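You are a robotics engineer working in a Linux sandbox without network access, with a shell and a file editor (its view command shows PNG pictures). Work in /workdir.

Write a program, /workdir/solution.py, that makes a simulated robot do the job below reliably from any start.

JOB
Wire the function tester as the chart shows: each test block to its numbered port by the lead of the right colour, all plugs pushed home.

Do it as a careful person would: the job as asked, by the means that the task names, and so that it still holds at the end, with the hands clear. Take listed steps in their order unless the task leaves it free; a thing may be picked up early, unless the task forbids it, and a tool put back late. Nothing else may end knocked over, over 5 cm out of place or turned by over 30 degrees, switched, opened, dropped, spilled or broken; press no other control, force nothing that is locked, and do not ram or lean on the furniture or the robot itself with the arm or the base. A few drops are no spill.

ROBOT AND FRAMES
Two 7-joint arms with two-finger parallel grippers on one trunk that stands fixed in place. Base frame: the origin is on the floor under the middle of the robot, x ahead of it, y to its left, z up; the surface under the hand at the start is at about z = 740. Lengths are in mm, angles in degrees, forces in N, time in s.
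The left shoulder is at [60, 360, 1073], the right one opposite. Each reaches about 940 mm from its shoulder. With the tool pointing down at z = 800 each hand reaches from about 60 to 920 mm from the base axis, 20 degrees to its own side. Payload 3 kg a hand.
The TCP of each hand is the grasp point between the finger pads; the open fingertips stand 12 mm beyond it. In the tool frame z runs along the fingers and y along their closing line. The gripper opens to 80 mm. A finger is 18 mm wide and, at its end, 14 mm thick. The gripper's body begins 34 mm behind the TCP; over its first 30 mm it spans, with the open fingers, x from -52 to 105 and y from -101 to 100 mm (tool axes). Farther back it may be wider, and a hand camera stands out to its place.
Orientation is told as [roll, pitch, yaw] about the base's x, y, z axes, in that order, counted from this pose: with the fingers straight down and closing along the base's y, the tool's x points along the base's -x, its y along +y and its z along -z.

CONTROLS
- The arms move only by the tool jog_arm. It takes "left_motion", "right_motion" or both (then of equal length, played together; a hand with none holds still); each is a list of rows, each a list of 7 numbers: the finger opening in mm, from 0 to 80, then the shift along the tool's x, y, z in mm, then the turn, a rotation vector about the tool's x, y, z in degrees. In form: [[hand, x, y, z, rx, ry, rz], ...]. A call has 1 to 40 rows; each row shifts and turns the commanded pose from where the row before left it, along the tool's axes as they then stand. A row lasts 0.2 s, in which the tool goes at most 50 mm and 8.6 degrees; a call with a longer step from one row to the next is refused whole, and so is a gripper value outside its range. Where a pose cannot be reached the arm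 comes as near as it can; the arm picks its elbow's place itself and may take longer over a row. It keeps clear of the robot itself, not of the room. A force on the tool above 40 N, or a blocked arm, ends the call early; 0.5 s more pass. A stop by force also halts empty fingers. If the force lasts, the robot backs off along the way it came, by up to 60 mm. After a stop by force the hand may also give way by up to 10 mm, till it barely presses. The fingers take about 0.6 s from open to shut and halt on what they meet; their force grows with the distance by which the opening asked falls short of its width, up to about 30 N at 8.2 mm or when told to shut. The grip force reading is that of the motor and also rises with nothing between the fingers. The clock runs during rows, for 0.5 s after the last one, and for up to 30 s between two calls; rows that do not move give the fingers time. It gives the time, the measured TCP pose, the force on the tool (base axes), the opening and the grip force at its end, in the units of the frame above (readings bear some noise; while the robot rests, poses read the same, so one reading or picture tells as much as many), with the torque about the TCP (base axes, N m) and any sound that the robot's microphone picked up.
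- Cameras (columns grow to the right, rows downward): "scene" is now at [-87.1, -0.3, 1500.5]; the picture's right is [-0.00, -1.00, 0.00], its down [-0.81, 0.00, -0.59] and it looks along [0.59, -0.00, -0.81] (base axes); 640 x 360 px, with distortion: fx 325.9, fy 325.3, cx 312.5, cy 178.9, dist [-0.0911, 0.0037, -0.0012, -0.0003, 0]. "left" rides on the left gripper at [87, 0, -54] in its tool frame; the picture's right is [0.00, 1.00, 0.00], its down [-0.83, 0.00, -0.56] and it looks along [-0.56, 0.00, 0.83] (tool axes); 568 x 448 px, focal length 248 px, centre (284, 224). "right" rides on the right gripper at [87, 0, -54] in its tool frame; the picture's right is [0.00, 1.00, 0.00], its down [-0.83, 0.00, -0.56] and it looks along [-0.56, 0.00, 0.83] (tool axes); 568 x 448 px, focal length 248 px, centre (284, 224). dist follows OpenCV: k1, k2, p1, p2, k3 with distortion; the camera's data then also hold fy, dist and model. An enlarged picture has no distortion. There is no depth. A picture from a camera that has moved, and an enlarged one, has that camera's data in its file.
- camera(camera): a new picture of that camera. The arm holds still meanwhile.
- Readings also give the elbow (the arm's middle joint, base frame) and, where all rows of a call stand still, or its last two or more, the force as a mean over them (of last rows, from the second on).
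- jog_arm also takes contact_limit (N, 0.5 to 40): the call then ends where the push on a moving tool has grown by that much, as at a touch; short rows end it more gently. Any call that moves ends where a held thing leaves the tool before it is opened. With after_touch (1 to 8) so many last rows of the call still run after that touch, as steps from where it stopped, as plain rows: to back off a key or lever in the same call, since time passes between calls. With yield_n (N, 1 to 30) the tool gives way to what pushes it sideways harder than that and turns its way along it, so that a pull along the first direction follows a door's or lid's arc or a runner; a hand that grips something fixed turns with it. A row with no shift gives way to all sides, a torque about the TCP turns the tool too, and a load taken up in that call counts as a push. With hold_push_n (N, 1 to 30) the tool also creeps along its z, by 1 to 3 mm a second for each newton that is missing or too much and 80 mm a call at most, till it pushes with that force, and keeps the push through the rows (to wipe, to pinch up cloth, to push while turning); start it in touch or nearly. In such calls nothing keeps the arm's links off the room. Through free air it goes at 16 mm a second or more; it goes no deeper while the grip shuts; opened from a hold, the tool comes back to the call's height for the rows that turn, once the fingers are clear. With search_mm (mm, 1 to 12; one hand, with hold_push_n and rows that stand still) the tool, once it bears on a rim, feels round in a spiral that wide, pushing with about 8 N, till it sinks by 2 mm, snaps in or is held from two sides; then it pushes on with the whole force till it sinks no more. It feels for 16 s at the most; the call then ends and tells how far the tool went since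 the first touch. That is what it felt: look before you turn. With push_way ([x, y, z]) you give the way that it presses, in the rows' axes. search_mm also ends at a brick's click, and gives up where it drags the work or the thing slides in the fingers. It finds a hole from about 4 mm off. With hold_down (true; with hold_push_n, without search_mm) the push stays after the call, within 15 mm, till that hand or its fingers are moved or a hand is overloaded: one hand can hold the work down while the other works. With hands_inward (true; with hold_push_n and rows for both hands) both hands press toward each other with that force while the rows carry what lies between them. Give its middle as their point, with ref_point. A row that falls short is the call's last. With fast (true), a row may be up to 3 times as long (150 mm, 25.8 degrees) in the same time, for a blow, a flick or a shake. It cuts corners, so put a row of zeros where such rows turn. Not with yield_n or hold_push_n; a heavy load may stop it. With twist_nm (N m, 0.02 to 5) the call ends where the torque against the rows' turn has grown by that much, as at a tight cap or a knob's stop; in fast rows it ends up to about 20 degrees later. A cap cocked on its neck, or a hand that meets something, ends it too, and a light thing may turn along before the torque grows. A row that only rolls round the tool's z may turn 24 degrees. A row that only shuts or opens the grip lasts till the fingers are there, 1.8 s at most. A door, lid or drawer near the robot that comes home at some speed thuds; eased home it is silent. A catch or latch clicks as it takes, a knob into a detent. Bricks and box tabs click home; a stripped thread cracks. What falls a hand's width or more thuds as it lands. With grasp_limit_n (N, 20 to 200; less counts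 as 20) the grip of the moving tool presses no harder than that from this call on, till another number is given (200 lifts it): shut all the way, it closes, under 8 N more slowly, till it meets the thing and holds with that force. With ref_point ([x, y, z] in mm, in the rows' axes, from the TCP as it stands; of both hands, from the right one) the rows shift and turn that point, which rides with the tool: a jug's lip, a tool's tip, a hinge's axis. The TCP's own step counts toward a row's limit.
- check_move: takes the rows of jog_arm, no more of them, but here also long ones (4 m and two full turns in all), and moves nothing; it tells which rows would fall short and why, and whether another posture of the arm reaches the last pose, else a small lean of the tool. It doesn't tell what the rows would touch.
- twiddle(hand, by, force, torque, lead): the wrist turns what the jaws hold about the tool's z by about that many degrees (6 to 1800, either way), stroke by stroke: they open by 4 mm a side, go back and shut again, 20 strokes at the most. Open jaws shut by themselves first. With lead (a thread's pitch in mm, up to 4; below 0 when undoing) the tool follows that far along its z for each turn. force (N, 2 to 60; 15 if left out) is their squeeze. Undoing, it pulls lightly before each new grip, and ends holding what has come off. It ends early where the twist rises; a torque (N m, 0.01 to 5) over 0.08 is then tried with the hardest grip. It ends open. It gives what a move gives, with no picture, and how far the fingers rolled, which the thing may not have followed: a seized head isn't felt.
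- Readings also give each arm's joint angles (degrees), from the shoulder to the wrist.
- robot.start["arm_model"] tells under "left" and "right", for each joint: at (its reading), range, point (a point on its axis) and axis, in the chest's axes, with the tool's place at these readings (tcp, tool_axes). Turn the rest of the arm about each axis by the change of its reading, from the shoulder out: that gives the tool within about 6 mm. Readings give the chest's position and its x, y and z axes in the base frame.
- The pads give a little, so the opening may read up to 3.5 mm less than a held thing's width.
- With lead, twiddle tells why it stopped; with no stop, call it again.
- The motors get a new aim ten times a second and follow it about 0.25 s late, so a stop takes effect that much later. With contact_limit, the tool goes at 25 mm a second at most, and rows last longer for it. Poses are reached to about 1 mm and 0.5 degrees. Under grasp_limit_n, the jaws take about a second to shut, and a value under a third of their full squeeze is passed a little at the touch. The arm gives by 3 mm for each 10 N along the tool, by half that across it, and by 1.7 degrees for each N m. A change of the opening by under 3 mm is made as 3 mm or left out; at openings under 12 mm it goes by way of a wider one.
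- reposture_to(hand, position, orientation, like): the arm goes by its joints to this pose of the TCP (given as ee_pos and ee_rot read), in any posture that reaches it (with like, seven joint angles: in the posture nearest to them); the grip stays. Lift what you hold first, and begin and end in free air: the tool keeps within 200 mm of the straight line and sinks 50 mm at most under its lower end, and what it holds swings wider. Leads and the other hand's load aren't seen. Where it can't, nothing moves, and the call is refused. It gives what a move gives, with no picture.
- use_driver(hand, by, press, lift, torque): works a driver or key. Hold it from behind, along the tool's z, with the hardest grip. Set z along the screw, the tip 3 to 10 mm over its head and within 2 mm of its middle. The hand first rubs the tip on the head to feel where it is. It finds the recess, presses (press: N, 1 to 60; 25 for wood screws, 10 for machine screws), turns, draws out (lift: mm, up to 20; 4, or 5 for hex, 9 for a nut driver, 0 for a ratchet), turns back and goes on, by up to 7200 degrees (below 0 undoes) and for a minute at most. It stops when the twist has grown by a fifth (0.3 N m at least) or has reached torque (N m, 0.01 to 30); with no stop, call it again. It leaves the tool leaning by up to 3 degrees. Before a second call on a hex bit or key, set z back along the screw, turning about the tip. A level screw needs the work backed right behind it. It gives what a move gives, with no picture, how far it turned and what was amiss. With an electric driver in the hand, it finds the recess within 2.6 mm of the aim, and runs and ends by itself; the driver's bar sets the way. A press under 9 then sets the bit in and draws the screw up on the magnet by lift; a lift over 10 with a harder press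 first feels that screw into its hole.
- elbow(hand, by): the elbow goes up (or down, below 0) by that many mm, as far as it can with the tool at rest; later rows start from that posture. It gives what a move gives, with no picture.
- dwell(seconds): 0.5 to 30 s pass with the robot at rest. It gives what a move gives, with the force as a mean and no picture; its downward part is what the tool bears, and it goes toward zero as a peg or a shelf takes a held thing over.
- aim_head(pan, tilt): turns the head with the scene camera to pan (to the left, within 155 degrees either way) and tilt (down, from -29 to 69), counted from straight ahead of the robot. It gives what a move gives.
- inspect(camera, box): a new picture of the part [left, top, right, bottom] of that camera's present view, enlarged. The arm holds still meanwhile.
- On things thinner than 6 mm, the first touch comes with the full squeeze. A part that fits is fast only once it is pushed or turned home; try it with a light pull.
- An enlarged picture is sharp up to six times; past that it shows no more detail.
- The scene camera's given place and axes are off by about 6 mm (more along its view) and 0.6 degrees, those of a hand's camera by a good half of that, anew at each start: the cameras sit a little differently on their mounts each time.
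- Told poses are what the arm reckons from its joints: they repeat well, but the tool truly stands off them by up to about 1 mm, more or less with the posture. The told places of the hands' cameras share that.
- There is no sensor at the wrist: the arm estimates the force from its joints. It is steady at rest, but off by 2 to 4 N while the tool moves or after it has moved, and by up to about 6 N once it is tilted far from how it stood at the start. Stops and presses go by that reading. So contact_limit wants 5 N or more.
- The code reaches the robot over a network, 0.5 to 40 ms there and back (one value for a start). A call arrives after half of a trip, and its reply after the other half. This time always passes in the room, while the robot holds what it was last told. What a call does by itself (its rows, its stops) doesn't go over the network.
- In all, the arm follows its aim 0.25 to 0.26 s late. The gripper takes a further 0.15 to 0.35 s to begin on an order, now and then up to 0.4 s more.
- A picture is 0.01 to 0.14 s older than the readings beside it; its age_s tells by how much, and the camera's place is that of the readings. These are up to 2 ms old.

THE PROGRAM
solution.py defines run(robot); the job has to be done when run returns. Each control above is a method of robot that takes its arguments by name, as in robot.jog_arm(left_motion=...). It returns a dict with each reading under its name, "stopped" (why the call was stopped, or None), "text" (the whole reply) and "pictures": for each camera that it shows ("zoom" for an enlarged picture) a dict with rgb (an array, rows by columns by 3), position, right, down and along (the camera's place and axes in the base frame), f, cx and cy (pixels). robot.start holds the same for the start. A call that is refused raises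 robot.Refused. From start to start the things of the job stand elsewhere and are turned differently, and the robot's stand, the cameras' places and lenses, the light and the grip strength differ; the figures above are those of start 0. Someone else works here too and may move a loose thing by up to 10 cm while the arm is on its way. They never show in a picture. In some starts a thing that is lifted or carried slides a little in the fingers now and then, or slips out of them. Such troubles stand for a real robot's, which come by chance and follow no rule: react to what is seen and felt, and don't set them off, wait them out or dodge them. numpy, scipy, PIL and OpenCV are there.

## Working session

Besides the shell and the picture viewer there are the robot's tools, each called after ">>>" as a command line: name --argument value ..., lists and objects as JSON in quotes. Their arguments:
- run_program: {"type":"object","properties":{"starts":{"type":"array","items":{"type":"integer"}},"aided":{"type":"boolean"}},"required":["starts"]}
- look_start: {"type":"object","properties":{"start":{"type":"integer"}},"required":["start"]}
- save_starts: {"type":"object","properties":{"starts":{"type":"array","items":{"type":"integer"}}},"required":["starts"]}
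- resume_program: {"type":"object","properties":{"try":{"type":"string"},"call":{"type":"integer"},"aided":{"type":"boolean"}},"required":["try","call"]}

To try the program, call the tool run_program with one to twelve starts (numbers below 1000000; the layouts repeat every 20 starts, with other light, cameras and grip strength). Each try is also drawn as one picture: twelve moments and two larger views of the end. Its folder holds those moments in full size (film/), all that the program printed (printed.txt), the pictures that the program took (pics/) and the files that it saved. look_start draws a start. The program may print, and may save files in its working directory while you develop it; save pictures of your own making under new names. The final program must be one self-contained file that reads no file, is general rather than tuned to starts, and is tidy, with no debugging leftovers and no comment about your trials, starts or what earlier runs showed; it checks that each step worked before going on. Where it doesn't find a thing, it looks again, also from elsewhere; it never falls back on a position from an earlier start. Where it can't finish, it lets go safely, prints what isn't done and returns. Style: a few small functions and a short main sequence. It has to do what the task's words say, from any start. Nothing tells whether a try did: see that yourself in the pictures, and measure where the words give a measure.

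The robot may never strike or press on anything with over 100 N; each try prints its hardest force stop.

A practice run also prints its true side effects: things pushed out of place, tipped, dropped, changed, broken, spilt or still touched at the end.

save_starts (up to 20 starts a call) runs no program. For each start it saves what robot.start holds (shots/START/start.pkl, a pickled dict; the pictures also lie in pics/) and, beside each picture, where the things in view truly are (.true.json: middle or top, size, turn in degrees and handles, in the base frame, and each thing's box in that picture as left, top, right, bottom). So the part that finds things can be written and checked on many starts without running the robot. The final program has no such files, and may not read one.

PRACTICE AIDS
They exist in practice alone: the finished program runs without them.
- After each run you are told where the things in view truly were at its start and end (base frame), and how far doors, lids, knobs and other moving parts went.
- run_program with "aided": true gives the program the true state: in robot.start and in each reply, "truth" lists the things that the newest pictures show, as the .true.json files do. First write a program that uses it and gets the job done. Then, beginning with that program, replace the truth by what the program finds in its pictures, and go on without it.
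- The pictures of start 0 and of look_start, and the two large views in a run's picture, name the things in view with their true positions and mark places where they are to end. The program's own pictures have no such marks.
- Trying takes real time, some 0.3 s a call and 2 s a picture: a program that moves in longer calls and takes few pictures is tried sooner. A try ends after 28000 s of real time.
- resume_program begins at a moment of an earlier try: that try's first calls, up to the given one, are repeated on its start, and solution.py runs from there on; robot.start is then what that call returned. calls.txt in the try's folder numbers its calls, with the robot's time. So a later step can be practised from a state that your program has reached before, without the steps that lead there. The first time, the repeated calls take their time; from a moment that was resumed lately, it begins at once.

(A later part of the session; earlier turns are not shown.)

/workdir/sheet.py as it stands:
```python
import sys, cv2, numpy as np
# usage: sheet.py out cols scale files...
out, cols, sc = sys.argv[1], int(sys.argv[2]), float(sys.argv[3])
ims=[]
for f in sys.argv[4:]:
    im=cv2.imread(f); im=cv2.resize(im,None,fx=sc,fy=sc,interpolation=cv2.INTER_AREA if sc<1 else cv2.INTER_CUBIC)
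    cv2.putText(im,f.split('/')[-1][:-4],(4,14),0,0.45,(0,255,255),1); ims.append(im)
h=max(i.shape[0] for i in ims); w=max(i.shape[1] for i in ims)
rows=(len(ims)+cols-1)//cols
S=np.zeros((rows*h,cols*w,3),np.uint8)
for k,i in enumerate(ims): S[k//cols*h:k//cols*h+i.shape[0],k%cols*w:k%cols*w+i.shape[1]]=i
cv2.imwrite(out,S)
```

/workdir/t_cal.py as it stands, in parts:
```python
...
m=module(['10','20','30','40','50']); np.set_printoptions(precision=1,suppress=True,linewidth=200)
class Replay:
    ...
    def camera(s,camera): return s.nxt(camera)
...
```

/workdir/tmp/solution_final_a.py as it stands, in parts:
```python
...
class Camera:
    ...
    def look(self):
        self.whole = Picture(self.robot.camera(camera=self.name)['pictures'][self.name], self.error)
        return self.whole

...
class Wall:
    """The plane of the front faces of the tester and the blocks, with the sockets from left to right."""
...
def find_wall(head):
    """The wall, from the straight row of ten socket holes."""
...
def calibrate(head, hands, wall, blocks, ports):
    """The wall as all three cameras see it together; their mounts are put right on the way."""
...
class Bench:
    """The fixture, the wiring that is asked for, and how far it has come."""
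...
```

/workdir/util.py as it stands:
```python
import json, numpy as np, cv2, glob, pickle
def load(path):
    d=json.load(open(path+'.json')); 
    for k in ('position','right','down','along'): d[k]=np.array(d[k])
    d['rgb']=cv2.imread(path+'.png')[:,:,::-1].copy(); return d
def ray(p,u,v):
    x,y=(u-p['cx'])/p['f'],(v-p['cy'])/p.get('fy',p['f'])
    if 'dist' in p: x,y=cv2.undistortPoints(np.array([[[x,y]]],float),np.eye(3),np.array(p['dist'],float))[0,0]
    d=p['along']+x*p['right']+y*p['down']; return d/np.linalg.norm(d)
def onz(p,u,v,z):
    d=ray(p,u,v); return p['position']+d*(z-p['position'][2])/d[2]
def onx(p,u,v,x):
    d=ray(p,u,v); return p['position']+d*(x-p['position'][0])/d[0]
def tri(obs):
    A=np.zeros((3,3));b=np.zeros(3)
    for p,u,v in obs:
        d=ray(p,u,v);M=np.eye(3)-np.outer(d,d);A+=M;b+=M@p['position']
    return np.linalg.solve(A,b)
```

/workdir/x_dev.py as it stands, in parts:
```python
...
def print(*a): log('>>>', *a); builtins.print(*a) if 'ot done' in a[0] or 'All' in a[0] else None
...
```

View /workdir/runs/031_start1084/film.png

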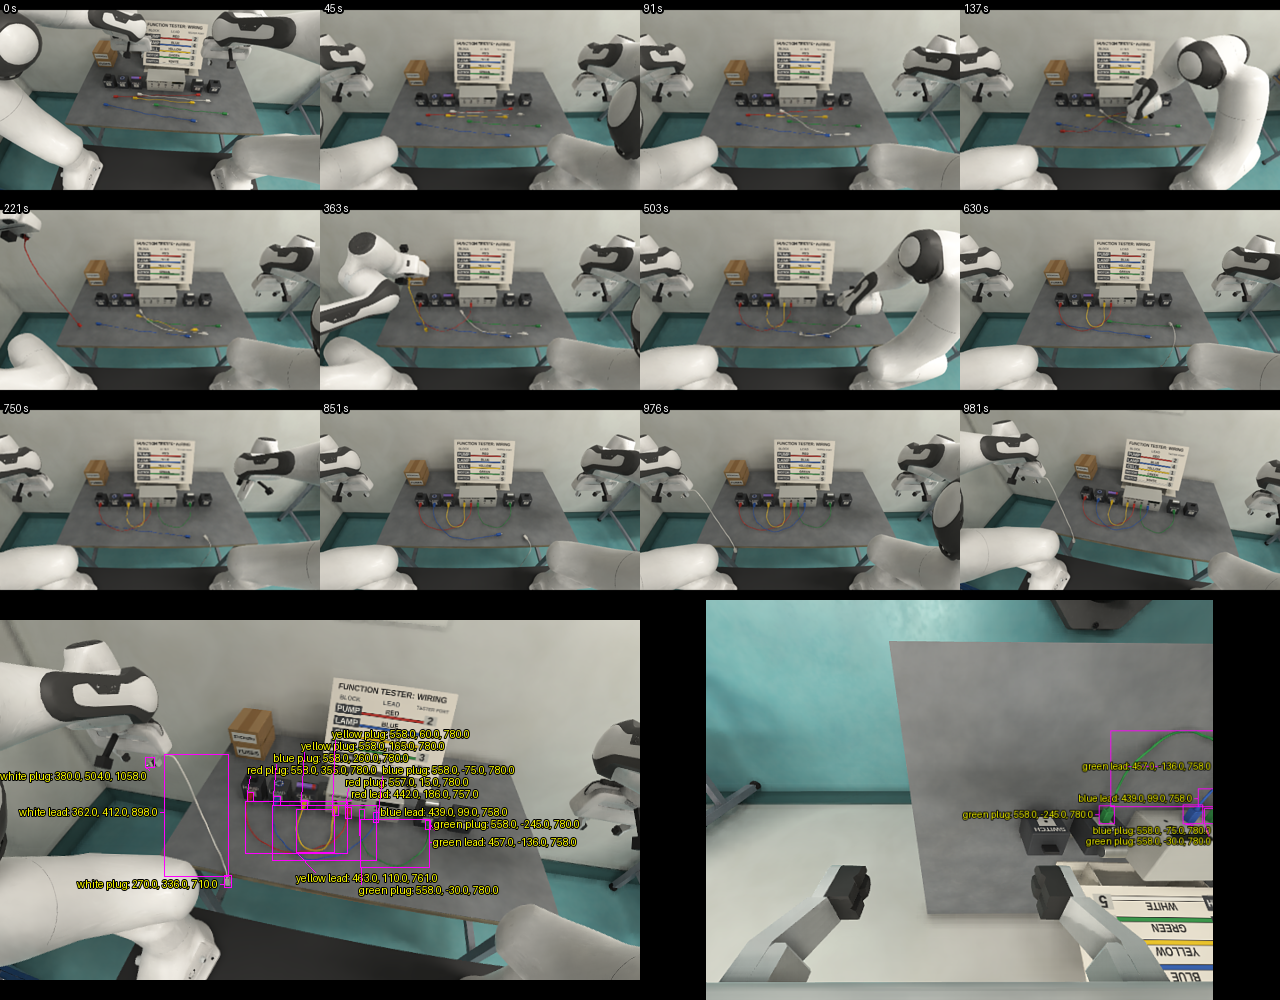

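```bash
cd /workdir; ls runs/031_start1084 runs/031_start1084/film; ls runs/031_start1084/pics | wc -l; ls runs/031_start1084/pics | grep png | tail -70 | tr '\n' ' '; sed -n 395,530p runs/031_start1084/calls.txt | cut -c1-200
```

```text
runs/031_start1084:
calls.txt
film
film.png
pics
printed.txt
solution.py

runs/031_start1084/film:
00_0s.png
01_45s.png
02_91s.png
03_137s.png
04_221s.png
05_363s.png
06_503s.png
07_630s.png
08_750s.png
09_851s.png
10_976s.png
11_981s.png
294
288_zoom.png 291_right.png 303_scene.png 304_zoom.png 305_zoom.png 306_zoom.png 312_right.png 325_scene.png 326_zoom.png 327_zoom.png 328_zoom.png 353_scene.png 354_zoom.png 355_zoom.png 356_zoom.png 359_right.png 369_right.png 370_zoom.png 385_scene.png 386_zoom.png 387_zoom.png 388_zoom.png 391_right.png 398_right.png 399_zoom.png 413_scene.png 414_zoom.png 415_zoom.png 416_zoom.png 419_left.png 429_left.png 430_zoom.png 444_scene.png 445_zoom.png 446_zoom.png 447_zoom.png 450_right.png 458_right.png 459_zoom.png 472_scene.png 473_zoom.png 474_zoom.png 475_zoom.png 483_left.png 497_scene.png 498_zoom.png 499_zoom.png 500_zoom.png 509_left.png 522_scene.png 523_zoom.png 524_zoom.png 525_zoom.png 537_left.png 549_scene.png 550_zoom.png 551_zoom.png 552_zoom.png 554_scene.png 555_zoom.png 556_zoom.png 557_zoom.png 559_scene.png 560_zoom.png 561_zoom.png 562_zoom.png 564_scene.png 565_zoom.png 566_zoom.png 567_zoom.png 395 841.6 s jog_arm
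396 842.9 s jog_arm
397 847.0 s jog_arm
398 848.7 s jog_arm
399 850.1 s reposture_to
400 851.1 s aim_head
401 851.1 s camera
402 851.2 s inspect
403 851.2 s inspect
404 851.2 s inspect
405 851.8 s check_move
406 855.5 s jog_arm
407 855.5 s camera
408 857.0 s jog_arm
409 859.0 s jog_arm
410 859.6 s jog_arm
411 862.0 s jog_arm
412 863.5 s jog_arm
413 866.9 s jog_arm
414 874.0 s jog_arm
415 874.0 s camera
416 874.0 s inspect
417 874.1 s check_move
418 876.7 s jog_arm
419 877.5 s jog_arm
420 878.1 s jog_arm
421 881.9 s jog_arm
422 883.2 s jog_arm
423 884.1 s jog_arm
424 885.8 s jog_arm
425 887.1 s jog_arm
426 891.3 s jog_arm
427 893.0 s jog_arm
428 894.0 s aim_head
429 894.0 s camera
430 894.0 s inspect
431 894.0 s inspect
432 894.0 s inspect
433 894.6 s check_move
434 894.6 s check_move
435 894.6 s check_move
436 894.6 s check_move
437 894.7 s check_move
438 898.8 s jog_arm
439 900.5 s jog_arm
440 900.5 s camera
441 902.1 s jog_arm
442 904.2 s jog_arm
443 906.6 s jog_arm
444 908.1 s jog_arm
445 909.2 s jog_arm
446 910.1 s jog_arm
447 910.8 s jog_arm
448 911.5 s jog_arm
449 913.4 s jog_arm
450 915.1 s jog_arm
451 919.2 s jog_arm
452 920.7 s jog_arm
453 921.7 s aim_head
454 921.7 s camera
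455 921.8 s inspect
456 921.8 s inspect
457 921.8 s inspect
458 922.4 s check_move
459 922.4 s check_move
460 922.4 s check_move
461 922.4 s check_move
462 922.6 s check_move
463 926.7 s jog_arm
464 928.4 s jog_arm
465 929.1 s jog_arm
466 929.1 s camera
467 930.6 s jog_arm
468 932.6 s jog_arm
469 935.2 s jog_arm
470 936.7 s jog_arm
471 937.6 s jog_arm
472 938.3 s jog_arm
473 939.0 s jog_arm
474 940.7 s jog_arm
475 942.4 s jog_arm
476 946.5 s jog_arm
477 948.0 s jog_arm
478 949.0 s aim_head
479 949.0 s camera
480 949.1 s inspect
481 949.1 s inspect
482 949.1 s inspect
483 949.7 s check_move
484 949.7 s check_move
485 949.7 s check_move
486 949.7 s check_move
487 949.9 s check_move
488 949.9 s check_move
489 949.9 s check_move
490 949.9 s check_move
491 950.0 s check_move
492 954.1 s jog_arm
493 955.8 s jog_arm
494 955.8 s camera
495 957.3 s jog_arm
496 959.4 s jog_arm
497 961.6 s jog_arm
498 963.8 s jog_arm
499 965.2 s jog_arm
500 966.1 s jog_arm
501 967.9 s jog_arm
502 969.6 s jog_arm
503 973.7 s jog_arm
504 975.2 s jog_arm
505 976.2 s aim_head
506 976.2 s camera
507 976.2 s inspect
508 976.2 s inspect
509 976.2 s inspect
510 977.8 s aim_head
511 977.8 s camera
512 977.8 s inspect
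513 977.9 s inspect
514 977.9 s inspect
515 979.5 s aim_head
516 979.5 s camera
517 979.5 s inspect
518 979.5 s inspect
519 979.6 s inspect
520 981.3 s aim_head
521 981.3 s camera
522 981.3 s inspect
523 981.3 s inspect
524 981.4 s inspect
```

```bash
cd /workdir; P=runs/031_start1084/pics; ls $P | grep png | sed -n 60,100p | tr '\n' ' '; python3 sheet.py tmp/a.png 3 0.9 $(ls $P/*scene.png | sed -n 8,22p); ls $P/*scene.png | sed -n 8,22p
```

```text
213_zoom.png 226_scene.png 227_zoom.png 228_zoom.png 229_zoom.png 233_left.png 243_left.png 244_zoom.png 256_scene.png 257_zoom.png 258_zoom.png 259_zoom.png 262_right.png 272_right.png 273_zoom.png 285_scene.png 286_zoom.png 287_zoom.png 288_zoom.png 291_right.png 303_scene.png 304_zoom.png 305_zoom.png 306_zoom.png 312_right.png 325_scene.png 326_zoom.png 327_zoom.png 328_zoom.png 353_scene.png 354_zoom.png 355_zoom.png 356_zoom.png 359_right.png 369_right.png 370_zoom.png 385_scene.png 386_zoom.png 387_zoom.png 388_zoom.png 391_right.png runs/031_start1084/pics/194_scene.png
runs/031_start1084/pics/226_scene.png
runs/031_start1084/pics/256_scene.png
runs/031_start1084/pics/285_scene.png
runs/031_start1084/pics/303_scene.png
runs/031_start1084/pics/325_scene.png
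runs/031_start1084/pics/353_scene.png
runs/031_start1084/pics/385_scene.png
runs/031_start1084/pics/413_scene.png
runs/031_start1084/pics/444_scene.png
runs/031_start1084/pics/472_scene.png
runs/031_start1084/pics/497_scene.png
runs/031_start1084/pics/522_scene.png
runs/031_start1084/pics/549_scene.png
runs/031_start1084/pics/554_scene.png
```

View /workdir/tmp/a.png

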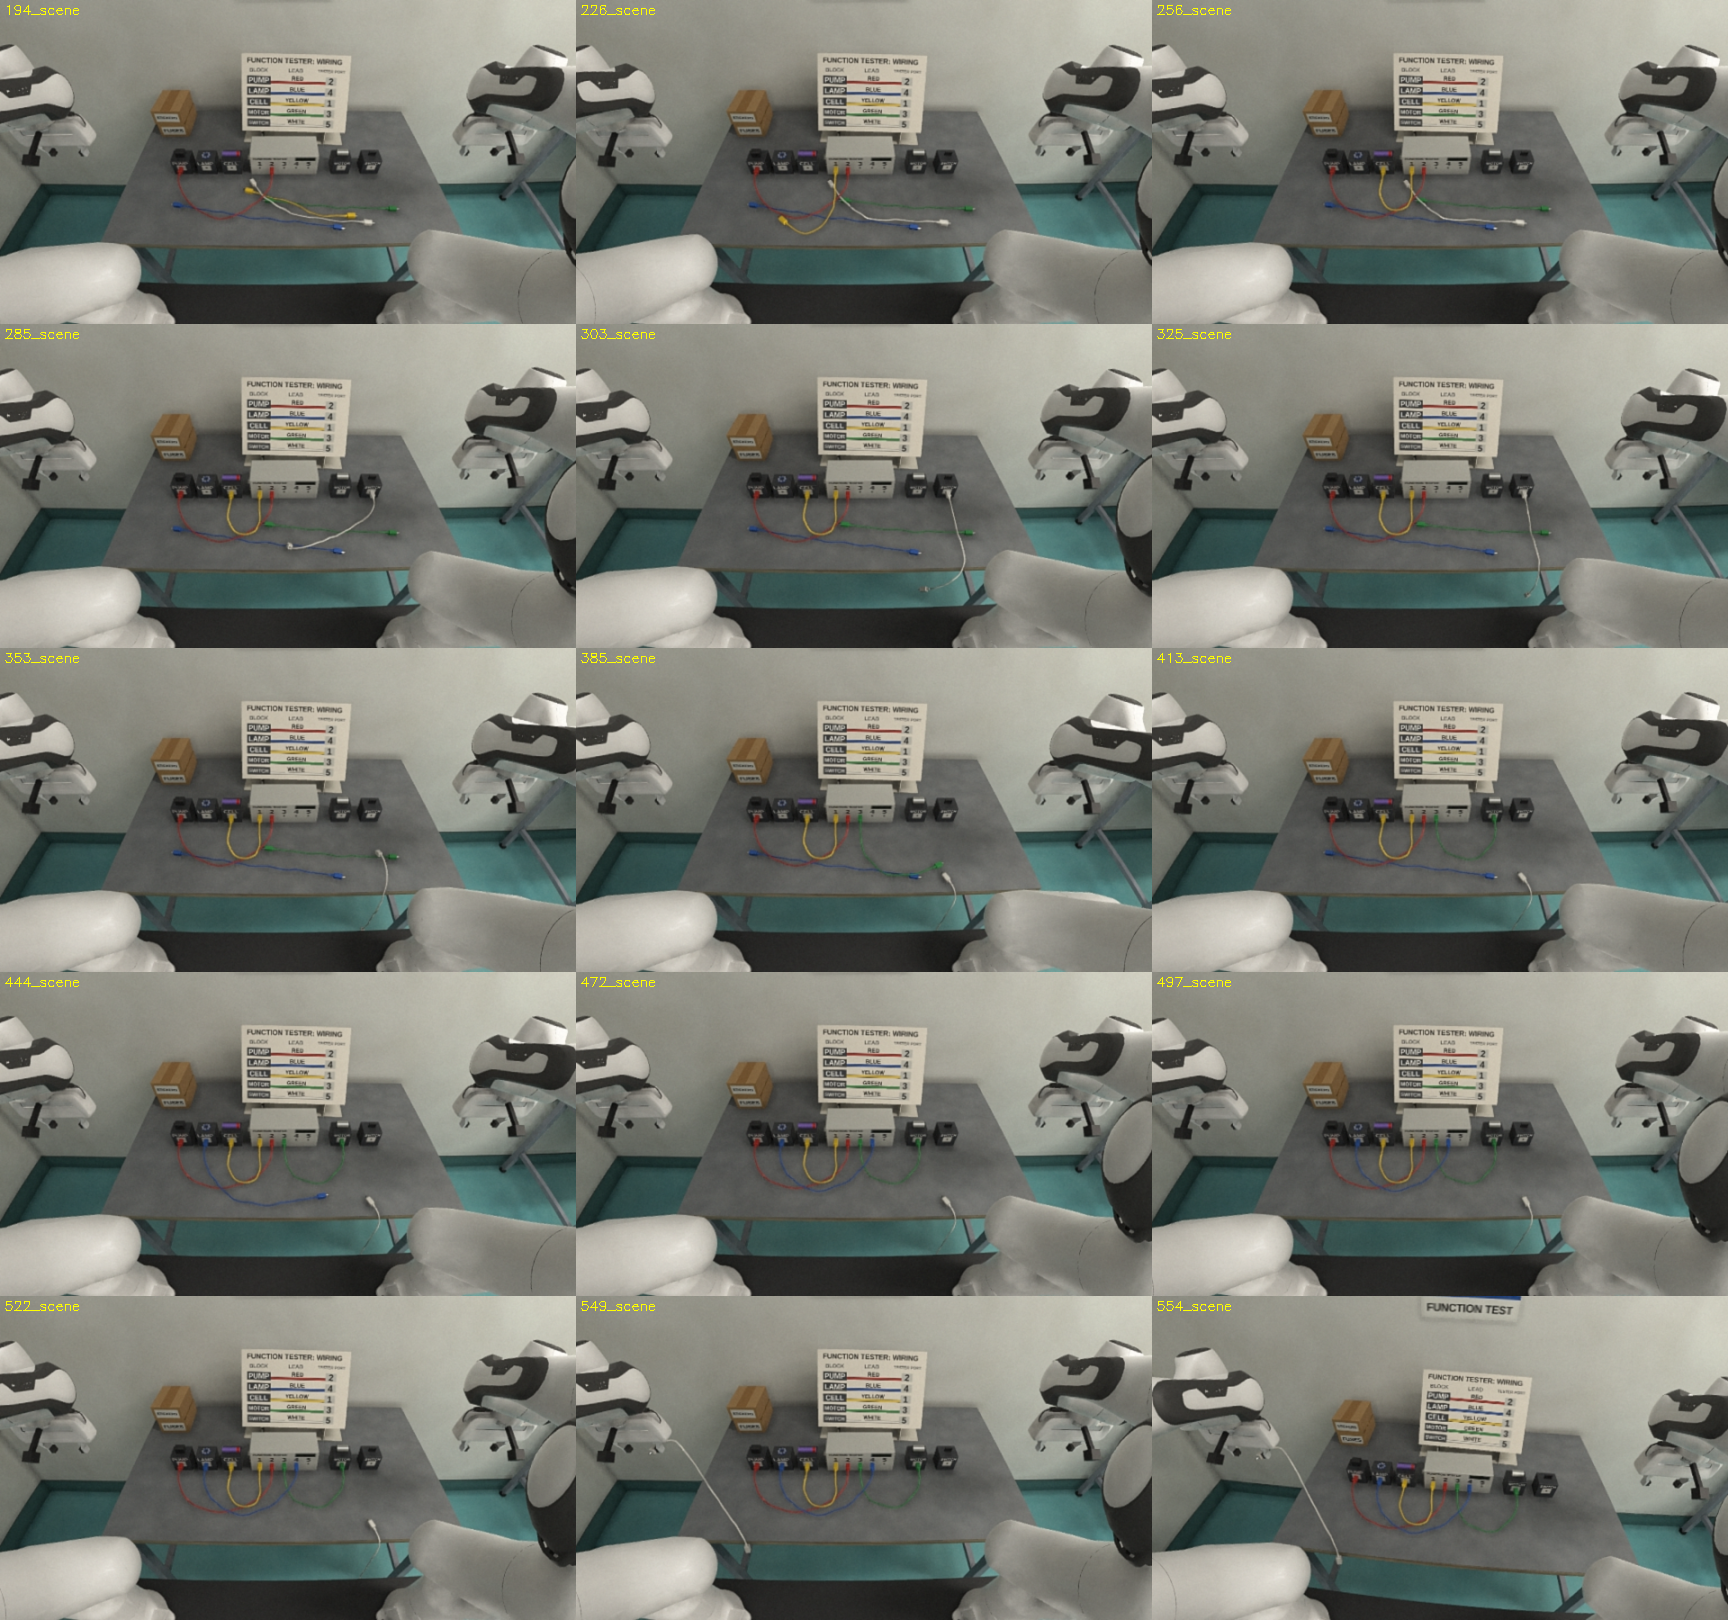

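```bash
cd /workdir; P=runs/031_start1084/pics; python3 sheet.py tmp/a.png 3 1.0 $P/287_zoom.png $P/291_right.png $P/312_right.png $P/483_left.png $P/509_left.png $P/537_left.png; for n in 291_right 312_right 483_left 509_left 537_left; do cat $P/$n.json | tr -d ' \n' | cut -c1-400; echo; done; sed -n 255,325p runs/031_start1084/calls.txt | tr '\n' ';'
```

```text
{"position":[405.7,-227.7,881.8],"right":[-0.9473,-0.3202,-0.0033],"down":[-0.2674,0.7852,0.5586],"along":[-0.1764,0.5301,-0.8294],"f":248.1,"cx":284.0,"cy":224.0,"age_s":0.042}

{"position":[455.1,-366.0,881.4],"right":[0.0085,-1.0,-0.0006],"down":[-0.8231,-0.0074,0.5679],"along":[-0.5678,-0.0043,-0.8231],"f":248.1,"cx":284.0,"cy":224.0,"age_s":0.042}

{"position":[353.8,-225.6,885.4],"right":[0.9572,-0.2893,0.0008],"down":[-0.24,-0.7926,0.5605],"along":[-0.1615,-0.5368,-0.8281],"f":248.1,"cx":284.0,"cy":224.0,"age_s":0.046}

{"position":[347.2,-233.9,883.3],"right":[0.9778,-0.2096,-0.0008],"down":[-0.1728,-0.8084,0.5626],"along":[-0.1185,-0.55,-0.8267],"f":248.1,"cx":284.0,"cy":224.0,"age_s":0.027}

{"position":[375.1,-234.1,883.3],"right":[0.905,-0.4254,-0.0026],"down":[-0.3509,-0.7501,0.5607],"along":[-0.2405,-0.5065,-0.828],"f":248.1,"cx":284.0,"cy":224.0,"age_s":0.027}

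255 528.1 s jog_arm;256 530.1 s jog_arm;257 530.9 s jog_arm;258 533.0 s jog_arm;259 534.5 s jog_arm;260 535.4 s jog_arm;261 536.1 s jog_arm;262 538.0 s jog_arm;263 539.7 s jog_arm;264 543.2 s jog_arm;265 544.2 s aim_head;266 544.2 s camera;267 544.3 s inspect;268 544.3 s inspect;269 544.3 s inspect;270 545.0 s check_move;271 545.0 s check_move;272 545.1 s check_move;273 549.2 s jog_arm;274 551.1 s jog_arm;275 551.1 s camera;276 552.9 s jog_arm;277 555.0 s jog_arm;278 557.3 s jog_arm;279 558.8 s jog_arm;280 560.3 s jog_arm;281 561.2 s jog_arm;282 561.9 s jog_arm;283 563.6 s jog_arm;284 565.3 s jog_arm;285 569.4 s jog_arm;286 571.1 s jog_arm;287 572.1 s aim_head;288 572.1 s camera;289 572.1 s inspect;290 572.2 s inspect;291 572.2 s inspect;292 572.9 s check_move;293 572.9 s check_move;294 572.9 s check_move;295 572.9 s check_move;296 577.0 s jog_arm;297 578.9 s jog_arm;298 581.1 s jog_arm;299 582.6 s jog_arm;300 583.3 s jog_arm;301 590.4 s jog_arm;302 598.2 s jog_arm;303 599.4 s jog_arm;304 600.1 s jog_arm;305 612.1 s jog_arm;306 615.6 s jog_arm;307 616.9 s jog_arm;308 617.8 s jog_arm;309 619.5 s jog_arm;310 621.2 s jog_arm;311 625.3 s jog_arm;312 627.0 s jog_arm;313 628.8 s reposture_to;314 629.8 s aim_head;315 629.8 s camera;316 629.8 s inspect;317 629.8 s inspect;318 629.9 s inspect;319 630.5 s check_move;320 633.9 s jog_arm;321 633.9 s camera;322 635.4 s jog_arm;323 637.4 s jog_arm;324 639.7 s jog_arm;325 641.2 s jog_arm;
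```

View /workdir/tmp/a.png

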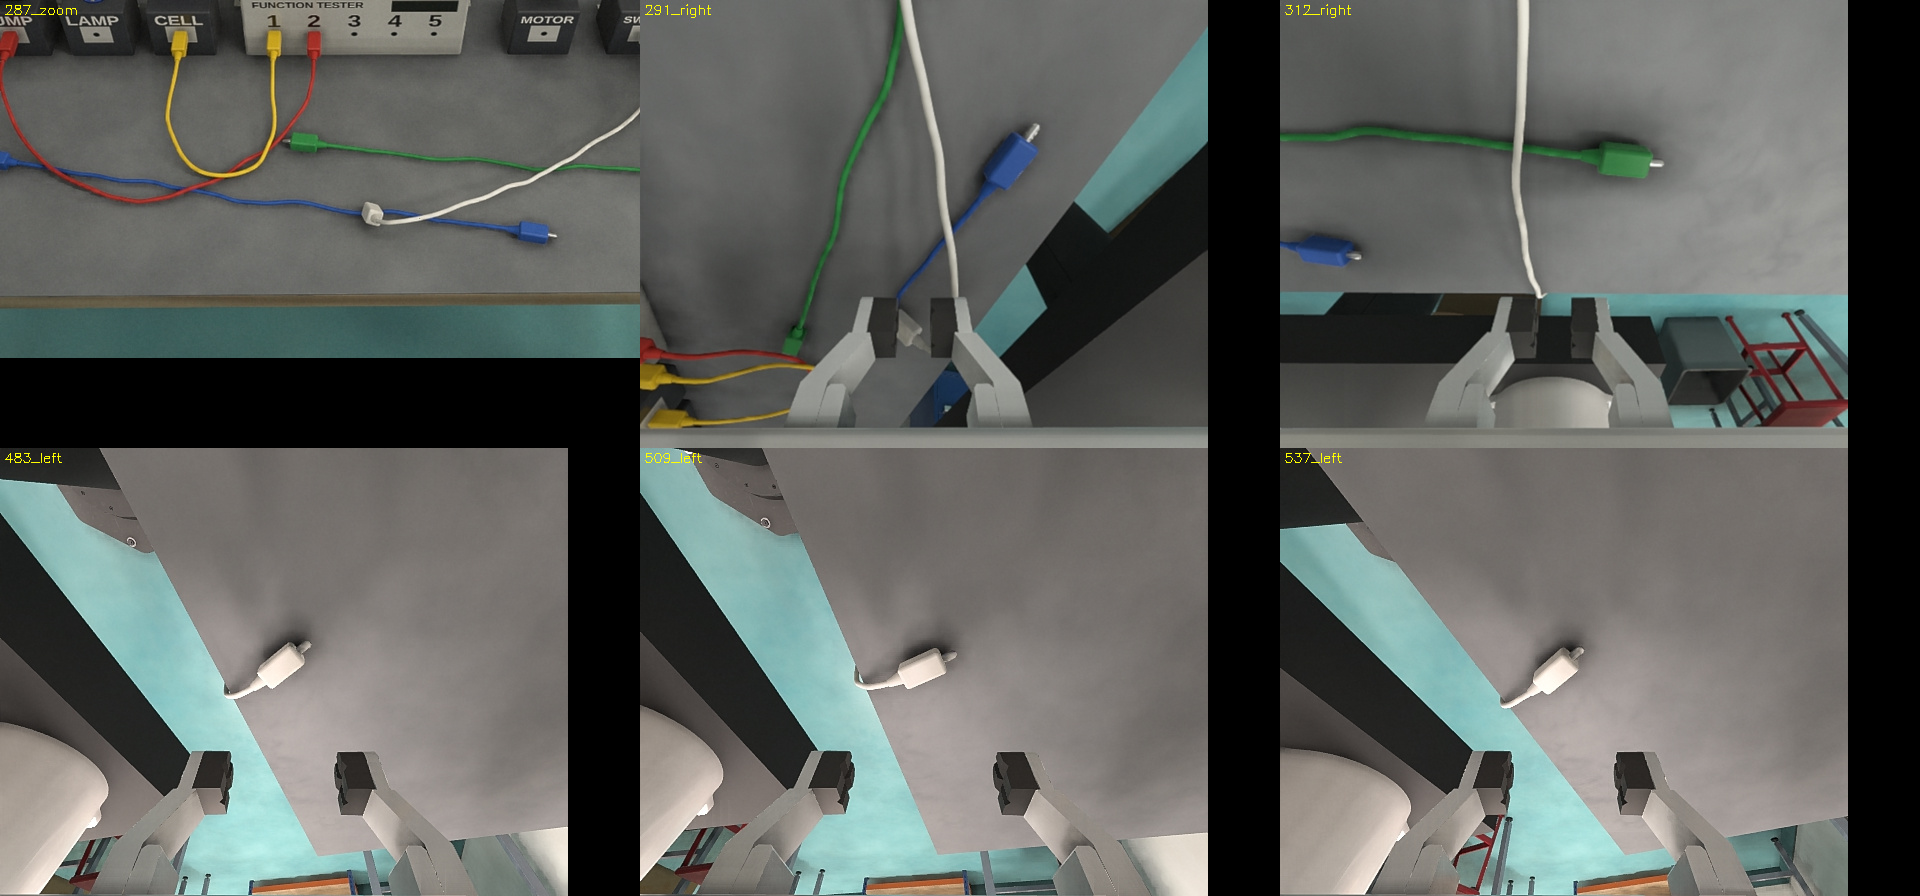

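```bash
cd /workdir; cat t_cal.py; echo -----; cat mkres.py; echo -----; cat mkd.sh; echo -----; cat x_dev.py; echo ----; cat t_nx.py
```

```text
import sys, glob, numpy as np, types, time
from fake import module
from util import load
m=module(['10','20','30','40','50']); np.set_printoptions(precision=1,suppress=True,linewidth=200)
class Replay:
    def __init__(s,d): s.f=[f[:-4] for f in sorted(glob.glob(d+'/pics/*.png')) if '/000_' not in f]
    def nxt(s,k):
        f=[x for x in s.f if x.endswith(k)][0]; s.f.remove(f); p=load(f)
        if k in('scene','zoom'):
            from scipy.spatial.transform import Rotation as R
            T=R.from_rotvec([0,-s.sh[0]/2/24,s.sh[1]/2/12],degrees=True)
            p['position']=np.array(p['position'])+[s.sh[0]/2,s.sh[1]/2,0]
            for a in('right','down','along'): p[a]=T.apply(p[a])
        return {'pictures':{k:p}}
    def camera(s,camera): return s.nxt(camera)
    def inspect(s,camera,box): return s.nxt('zoom')
def run(d):
    d,*sh=d.split(','); r=Replay(d); r.sh=[float(v) for v in sh] or [0,0]; head=m.Camera(r,'scene'); head.look(); wall=m.find_wall(head); w0=wall.middle.copy(),wall.heading
    hands=[types.SimpleNamespace(camera=m.Camera(r,s)) for s in m.SIDES]
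    m.socket_pictures=lambda h,*a:[(h.camera,h.camera.look().data) for _ in range(6)]
    oa=m.adjust; out=[]
    def adj(wall,cameras,seen):
        w=oa(wall,cameras,seen)
        res=np.array([np.linalg.norm(m.Picture(d,c.error).project(w.sockets[s])-p) for c,d,s,p in seen]); out.append(f'{len(seen)} x={w.middle[0]:.1f} bad={(res>3).sum()}'); return w
    m.adjust=adj; t=time.time()
    try: w=m.calibrate(head,hands,wall,0,0); res=f'{w.middle} {w.heading:.2f} head {head.error}'
    except m.Failed as e: res=str(e)
    m.adjust=oa
    return f'{d[5:]} {r.sh} {time.time()-t:.0f}s {w0[0]} {w0[1]:.1f} | '+' | '.join(out)+' | '+res
if __name__=='__main__':
    from multiprocessing import Pool
    with Pool(2) as p:
        for r in p.map(run,sys.argv[1:]): print(r)
-----
# mkres.py RUN STEP: an extra file that sets the bench up as it was at that step of that run
import sys, pickle, types, re, numpy as np
import t_cal; m=t_cal.m
d='runs/'+sys.argv[1]; r=t_cal.Replay(d); r.sh=[0,0]; head=m.Camera(r,'scene'); head.look(); wall=m.find_wall(head)
hands=[types.SimpleNamespace(camera=m.Camera(r,s)) for s in m.SIDES]
m.socket_pictures=lambda h,*a:[(h.camera,h.camera.look().data) for _ in range(6)]
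m.calibrate(head,hands,wall,0,0); p=pickle.load(open(f'{d}/m{int(sys.argv[2]):02d}.pkl','rb'))
open('x_res.py','w').write(f'''
def read_bench(head, hands):
    head.error = np.array({head.error.tolist()})
    for h, e in zip(hands, {[h.camera.error.tolist() for h in hands]}): h.camera.error = np.array(e)
    b = Bench(Wall(np.array({p['sockets'].tolist()})), {{'red':[0,4],'blue':[1,6],'yellow':[2,3],'green':[5,8],'white':[7,9]}}, [0,1,2,8,9], [3,4,5,6,7])
    b.seated = set({sorted(int(s) for s in p['seated'])}); b.lengths.update(red=550., blue=550., yellow=372., green=432., white=452.)
    return b
''')
-----
#!/bin/bash
cd /workdir; cat src/*.py x_dev.py $1 > solution.py; python3 -c "import ast;ast.parse(open('solution.py').read())"
-----

# ======== development hooks
import pickle, time, builtins
np.set_printoptions(precision=1, suppress=True, linewidth=220)
LOG = open('log.txt', 'w')
def log(*a): builtins.print(*a, file=LOG, flush=True)
def print(*a): log('>>>', *a); builtins.print(*a) if 'ot done' in a[0] or 'All' in a[0] else None
def save(name, rgb): cv2.imwrite(name + '.jpg', np.uint8(np.clip(rgb, 0, 255))[:, :, ::-1], [1, 92])
S = dict(n=0, calls=0)
_jog = Hand.jog
def held(hand, r):
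    ps = [t for t in r.get('truth', []) if t['name'].endswith(' plug') and np.linalg.norm(np.array(t['centre']) - hand.pose.point) < 30]
    if not ps or hand.opening > 0: return ''
    t = min(ps, key=lambda t: np.linalg.norm(np.array(t['centre']) - hand.pose.point)); d = np.array(t['centre']) - hand.pose.point
    return f"HELD {t['name'][0]} {d @ unit(hand.pose.heading):.1f} {d @ unit(hand.pose.heading + 90):.1f} {d[2]:.1f} t{t['tilt']}"
def jog(self, rows, **o):
    r = _jog(self, rows, **o)
    extra = [l for l in r['text'].split('\n') if any(k in l for k in ('heard', 'first touch', 'search', 'felt'))]
    log(f"   {r['clock']:.0f}s", self.side[0], len(rows), {k: v for k, v in o.items() if k != 'push_way'} or '', self.pose.point - [0, 0, TABLE], round(self.pose.heading), round(self.pose.lean), 'w', self.width, 'F', self.force, self.joints.astype(int), (r['stopped'] or '').replace('the force on the tool ', '')[:60], *extra, held(self, r))
    return r
Hand.jog = jog
_reaches = Hand.reaches
def reaches(self, *poses):
    rows = [row for row, _ in self.route(poses, 150.0, 30.0)]
    ok = _reaches(self, *poses)
    if not ok: log('  unreach', self.side, *[f'{p.point.round()}{p.heading:.0f}' for p in poses[1:]], self.robot.check_move(**{f'{self.side}_motion': rows})['text'][:260])
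    return ok
Hand.reaches = reaches
_init = Map.__init__
def init(self, sheet, rgb, valid, eye, wall):
    _init(self, sheet, rgb, valid, eye, wall)
    if rgb.shape[1] < 200:
        pal = np.array([[255,40,40],[255,230,0],[0,200,0],[40,90,255],[255,255,255],[70,70,70]])
        save(f"h{S['n']:02d}", cv2.resize(np.hstack([rgb, np.float32(pal[self.labels])]), None, fx=2, fy=2))
Map.__init__ = init
_next = next_step
def next_step(bench, table, hands):
    S['n'] += 1; t = time.time(); im = np.uint8(table.rgb).copy()
    pickle.dump(dict(rgb=im.copy(), valid=np.packbits(table.valid), eye=table.eye, sockets=bench.wall.sockets, seated=set(bench.seated), origin=table.sheet.origin), open(f"m{S['n']:02d}.pkl", 'wb'))
    for c in COLOURS:
        if table.own(c).sum() < 900: log('  MISSING', c, table.own(c).sum())
    step = _next(bench, table, hands)
    if not step: save(f"m{S['n']:02d}", im); log('NOSTEP', S['n']); return
    S['c'] = step.end.colour
    P = lambda p: tuple(int(v) for v in table.sheet.pixel(p))
    for pose, c in ((step.pose, (255, 0, 255)), (step.path[-1], (0, 255, 255)), *[(p.shifted(-OVERHANG * bench.wall.inward), (255, 140, 0)) for p in step.path[1:-2]]):
        w = (step.opening / 2 + 14) * pose.axes[:, 1]
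        cv2.line(im, P(pose.point - w), P(pose.point + w), c, 2); cv2.line(im, P(pose.point), P(pose.point + 15 * unit(pose.heading)), c, 1)
    cv2.putText(im, f"{S['n']} {step.action.__name__} {step.end.colour}", (90, 370), 0, 0.9, (255, 255, 0), 2)
    save(f"m{S['n']:02d}", im)
    log(f"STEP {S['n']}", step.action.__name__, step.end.colour, step.socket if step.socket is not None else '-', step.hand.side, 'cost', round(step.cost), 'open', step.opening, step.pose.point - [0, 0, TABLE], round(step.pose.heading), step.pose.lean, '->', step.path[-1].point - [0, 0, TABLE], round(step.path[-1].heading), 'L', bench.lengths[step.end.colour], 'gap', round(bench.wall.gap(step.pose.point)), f'{time.time() - t:.1f}s')
    return step
_survey = survey
def survey(head, hands, wall):
    t = _survey(head, hands, wall); save('end', t.rgb)
    tr = head.robot.camera(camera='scene').get('truth', []) if 'truth' in head.robot.start else []
    g = {int(apart(wall.sockets, p['centre']).argmin()): round(float(wall.gap(np.array(p['centre']))), 1) for p in tr if p['name'].endswith(' plug') and abs(p['centre'][2] - 780) < 3 and wall.gap(np.array(p['centre'])) < 25}
    log('  empty', sorted(t.empty(wall.sockets)), 'GAPS', dict(sorted(g.items()))); return t
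_fit = fit_held
def fit_held(picture, pose, roll):
    root, level = _fit(picture, pose, roll); w = pose.axes @ root; pitch = pose.lean - level; c, s, _ = unit(pitch)
    S['f'] = S.get('f', 0) + 1; im = picture.rgb.copy(); cv2.circle(im, tuple(int(v) for v in picture.project(pose.point + w)), 4, (255, 0, 255), -1)
    save(f"f{S['n']:02d}_{S['f']:02d}", im)
    log(f"  FIT {S['c'][0]} {w @ unit(pose.heading) - 13.5 * c:.1f} {w[2] - 13.5 * s:.1f} t{90 + pitch:.1f} roll {roll}"); return root, level
_pa = press_again
def press_again(bench, hand, socket, rocking):
    log('PRESS', socket); _pa(bench, hand, socket, rocking)
_pg = plug_gap
def plug_gap(bench, hand, socket):
    S['n'] += 1; g = _pg(bench, hand, socket); w = bench.wall
    ps = [t for t in hand.reply.get('truth', []) if t['name'].endswith(' plug') and np.linalg.norm(np.array(t['centre']) - w.sockets[socket]) < 30]
    log('GAP', socket, bench.colour(socket), hand.side, g, *[(round(float(w.gap(np.array(p['centre']))), 1), p['tilt']) for p in ps]); return g
----
import sys,cv2
from maps import *
ims=[]
for f in sys.argv[1:]:
    r,n=f.split('/'); b,t=load(f'runs/{r[:3]}_start{r[4:]}/m{int(n):02d}.pkl'); s=m.next_step(b,t,hands()); im=np.uint8(t.rgb).copy()
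    P=lambda p: tuple(int(v) for v in t.sheet.pixel(p))
    if s:
        for pose,c in ((s.pose,(255,0,255)),(s.path[-1],(0,255,255))):
            w=(s.opening/2+14)*pose.axes[:,1]; cv2.line(im,P(pose.point-w),P(pose.point+w),c,3)
    txt=f"{f} "+(f"{s.action.__name__} {s.end.colour} {s.hand.side} {s.cost:.0f} h{s.pose.heading:.0f} l{s.pose.lean}" if s else 'none'); print(txt)
    cv2.putText(im,txt,(150,340),0,1,(255,255,0),2); ims.append(im[:360,100:1180])
if len(ims)%2: ims.append(ims[0]*0)
cv2.imwrite('tmp/a.png',cv2.resize(np.vstack([np.hstack(ims[i:i+2]) for i in range(0,len(ims),2)]),None,fx=.7,fy=.7,interpolation=cv2.INTER_AREA)[:,:,::-1])
```

```bash
cd /workdir; cat runs/031_start1021/printed.txt; grep -v -E 'jog_arm$|camera$|inspect$|check_move$|aim_head$' runs/031_start1021/calls.txt | head -20; head -3 runs/031_start1021/calls.txt
```

```text
All leads are plugged in as the chart shows.
81 115.2 s reposture_to
102 154.3 s reposture_to
132 230.7 s reposture_to
163 286.4 s reposture_to
280 613.4 s reposture_to
307 660.5 s reposture_to
340 748.9 s reposture_to
420 934.5 s reposture_to
520 1078.3 s reposture_to
566 1148.5 s reposture_to
1 2.4 s jog_arm
2 5.3 s jog_arm
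3 6.6 s aim_head
```

```bash
cd /workdir; cat > mkres2.py <<'E'
# mkres2.py RUN seated...: bench from the run's calibration pictures
import sys, types, numpy as np
import t_cal; m=t_cal.m
d='runs/'+sys.argv[1]; r=t_cal.Replay(d); r.sh=[0,0]; head=m.Camera(r,'scene'); head.look(); wall=m.find_wall(head)
hands=[types.SimpleNamespace(camera=m.Camera(r,s)) for s in m.SIDES]
m.socket_pictures=lambda h,*a:[(h.camera,h.camera.look().data) for _ in range(6)]
w=m.calibrate(head,hands,wall,0,0); print(w.sockets.round(1))
open('x_res.py','w').write(f'''
def read_bench(head, hands):
    head.error = np.array({head.error.tolist()})
    for h, e in zip(hands, {[h.camera.error.tolist() for h in hands]}): h.camera.error = np.array(e)
    b = Bench(Wall(np.array({w.sockets.tolist()})), {{'red':[0,4],'blue':[1,6],'yellow':[2,3],'green':[5,8],'white':[7,9]}}, [0,1,2,8,9], [3,4,5,6,7])
    b.seated = set({[int(s) for s in sys.argv[2:]]}); b.lengths.update(red=520., blue=520., yellow=340., green=400., white=420.)
    return b
''')
E
python3 mkres2.py 031_start1084 0 4 2 3 9; cat >> x_res.py <<'E'
MOST_STEPS = 3
def press_all(*a): return set()
E
./mkd.sh x_res.py; sed -n 235,256p runs/031_start1084/calls.txt | tr '\n' ';'
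```

```text
[[ 572.9  357.   779.2]
 [ 572.8  261.9  779.2]
 [ 572.8  166.8  779.2]
 [ 572.8   61.5  779.2]
 [ 572.8   16.3  779.2]
 [ 572.8  -28.8  779.2]
 [ 572.8  -74.   779.2]
 [ 572.8 -119.1  779.2]
 [ 572.8 -244.   779.2]
 [ 572.7 -359.1  779.2]]
235 502.5 s jog_arm;236 502.5 s camera;237 502.5 s inspect;238 502.6 s check_move;239 505.2 s jog_arm;240 509.1 s jog_arm;241 510.6 s jog_arm;242 511.5 s jog_arm;243 513.4 s jog_arm;244 514.7 s jog_arm;245 518.8 s jog_arm;246 520.5 s jog_arm;247 521.5 s aim_head;248 521.5 s camera;249 521.6 s inspect;250 521.6 s inspect;251 521.6 s inspect;252 522.4 s check_move;253 526.3 s jog_arm;254 526.3 s camera;255 528.1 s jog_arm;256 530.1 s jog_arm;
```

>>> resume_program --try "031_start1084" --call 286 --aided true

```text
start 1084: the program ran to its end; ended at 740 s after 86 calls; force stops 1, the hardest at 40 N; side effects: none; picture: runs/032_start1084/film.png
truly, at the start (base frame, mm): red lead middle [525.0, 21.0, 743.0]; red plug middle [497.0, 296.0, 747.0], turned -84.0 degrees; red plug middle [548.0, -253.0, 747.0], turned -93.0 degrees; blue lead middle [385.0, 72.0, 743.0]; blue plug middle [428.0, 344.0, 747.0], turned -97.0 degrees; blue plug middle [347.0, -201.0, 747.0], turned -92.0 degrees; yellow lead middle [488.0, -20.0, 743.0]; yellow plug middle [493.0, 165.0, 747.0], turned -103.0 degrees; yellow plug middle [480.0, -206.0, 747.0], turned -80.0 degrees; green lead middle [426.0, -190.0, 743.0]; green plug middle [448.0, 25.0, 747.0], turned -95.0 degrees; green plug middle [408.0, -405.0, 747.0], turned -99.0 degrees; white lead middle [515.0, -86.0, 743.0]; white plug middle [526.0, 140.0, 748.0], turned -96.0 degrees; white plug middle [501.0, -311.0, 747.0], turned -88.0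 degrees; wiring chart middle [838.0, -76.0, 906.0], turned -92.0 degrees
truly, at the end (base frame, mm): red lead middle [441.0, 185.0, 757.0]; red plug middle [557.0, 15.0, 780.0], turned -174.0 degrees; red plug middle [558.0, 355.0, 780.0], turned 90.0 degrees; blue lead middle [384.0, 71.0, 743.0]; blue plug middle [428.0, 343.0, 747.0], turned -102.0 degrees; blue plug middle [338.0, -201.0, 747.0], turned -19.0 degrees; yellow lead middle [462.0, 111.0, 762.0]; yellow plug middle [558.0, 165.0, 780.0], turned 23.0 degrees; yellow plug middle [558.0, 60.0, 780.0], turned -173.0 degrees; green lead middle [393.0, -116.0, 756.0]; green plug middle [372.0, -288.0, 749.0], turned 125.0 degrees; green plug middle [558.0, -30.0, 780.0], turned 139.0 degrees; white lead middle [264.0, -339.0, 571.0]; white plug middle [263.0, -341.0, 347.0], turned 6.0 degrees; white plug middle [328.0, -315.0, 751.0], turned 74.0 degrees
Not done: after many tries some leads are still loose (blue, green, white).
```

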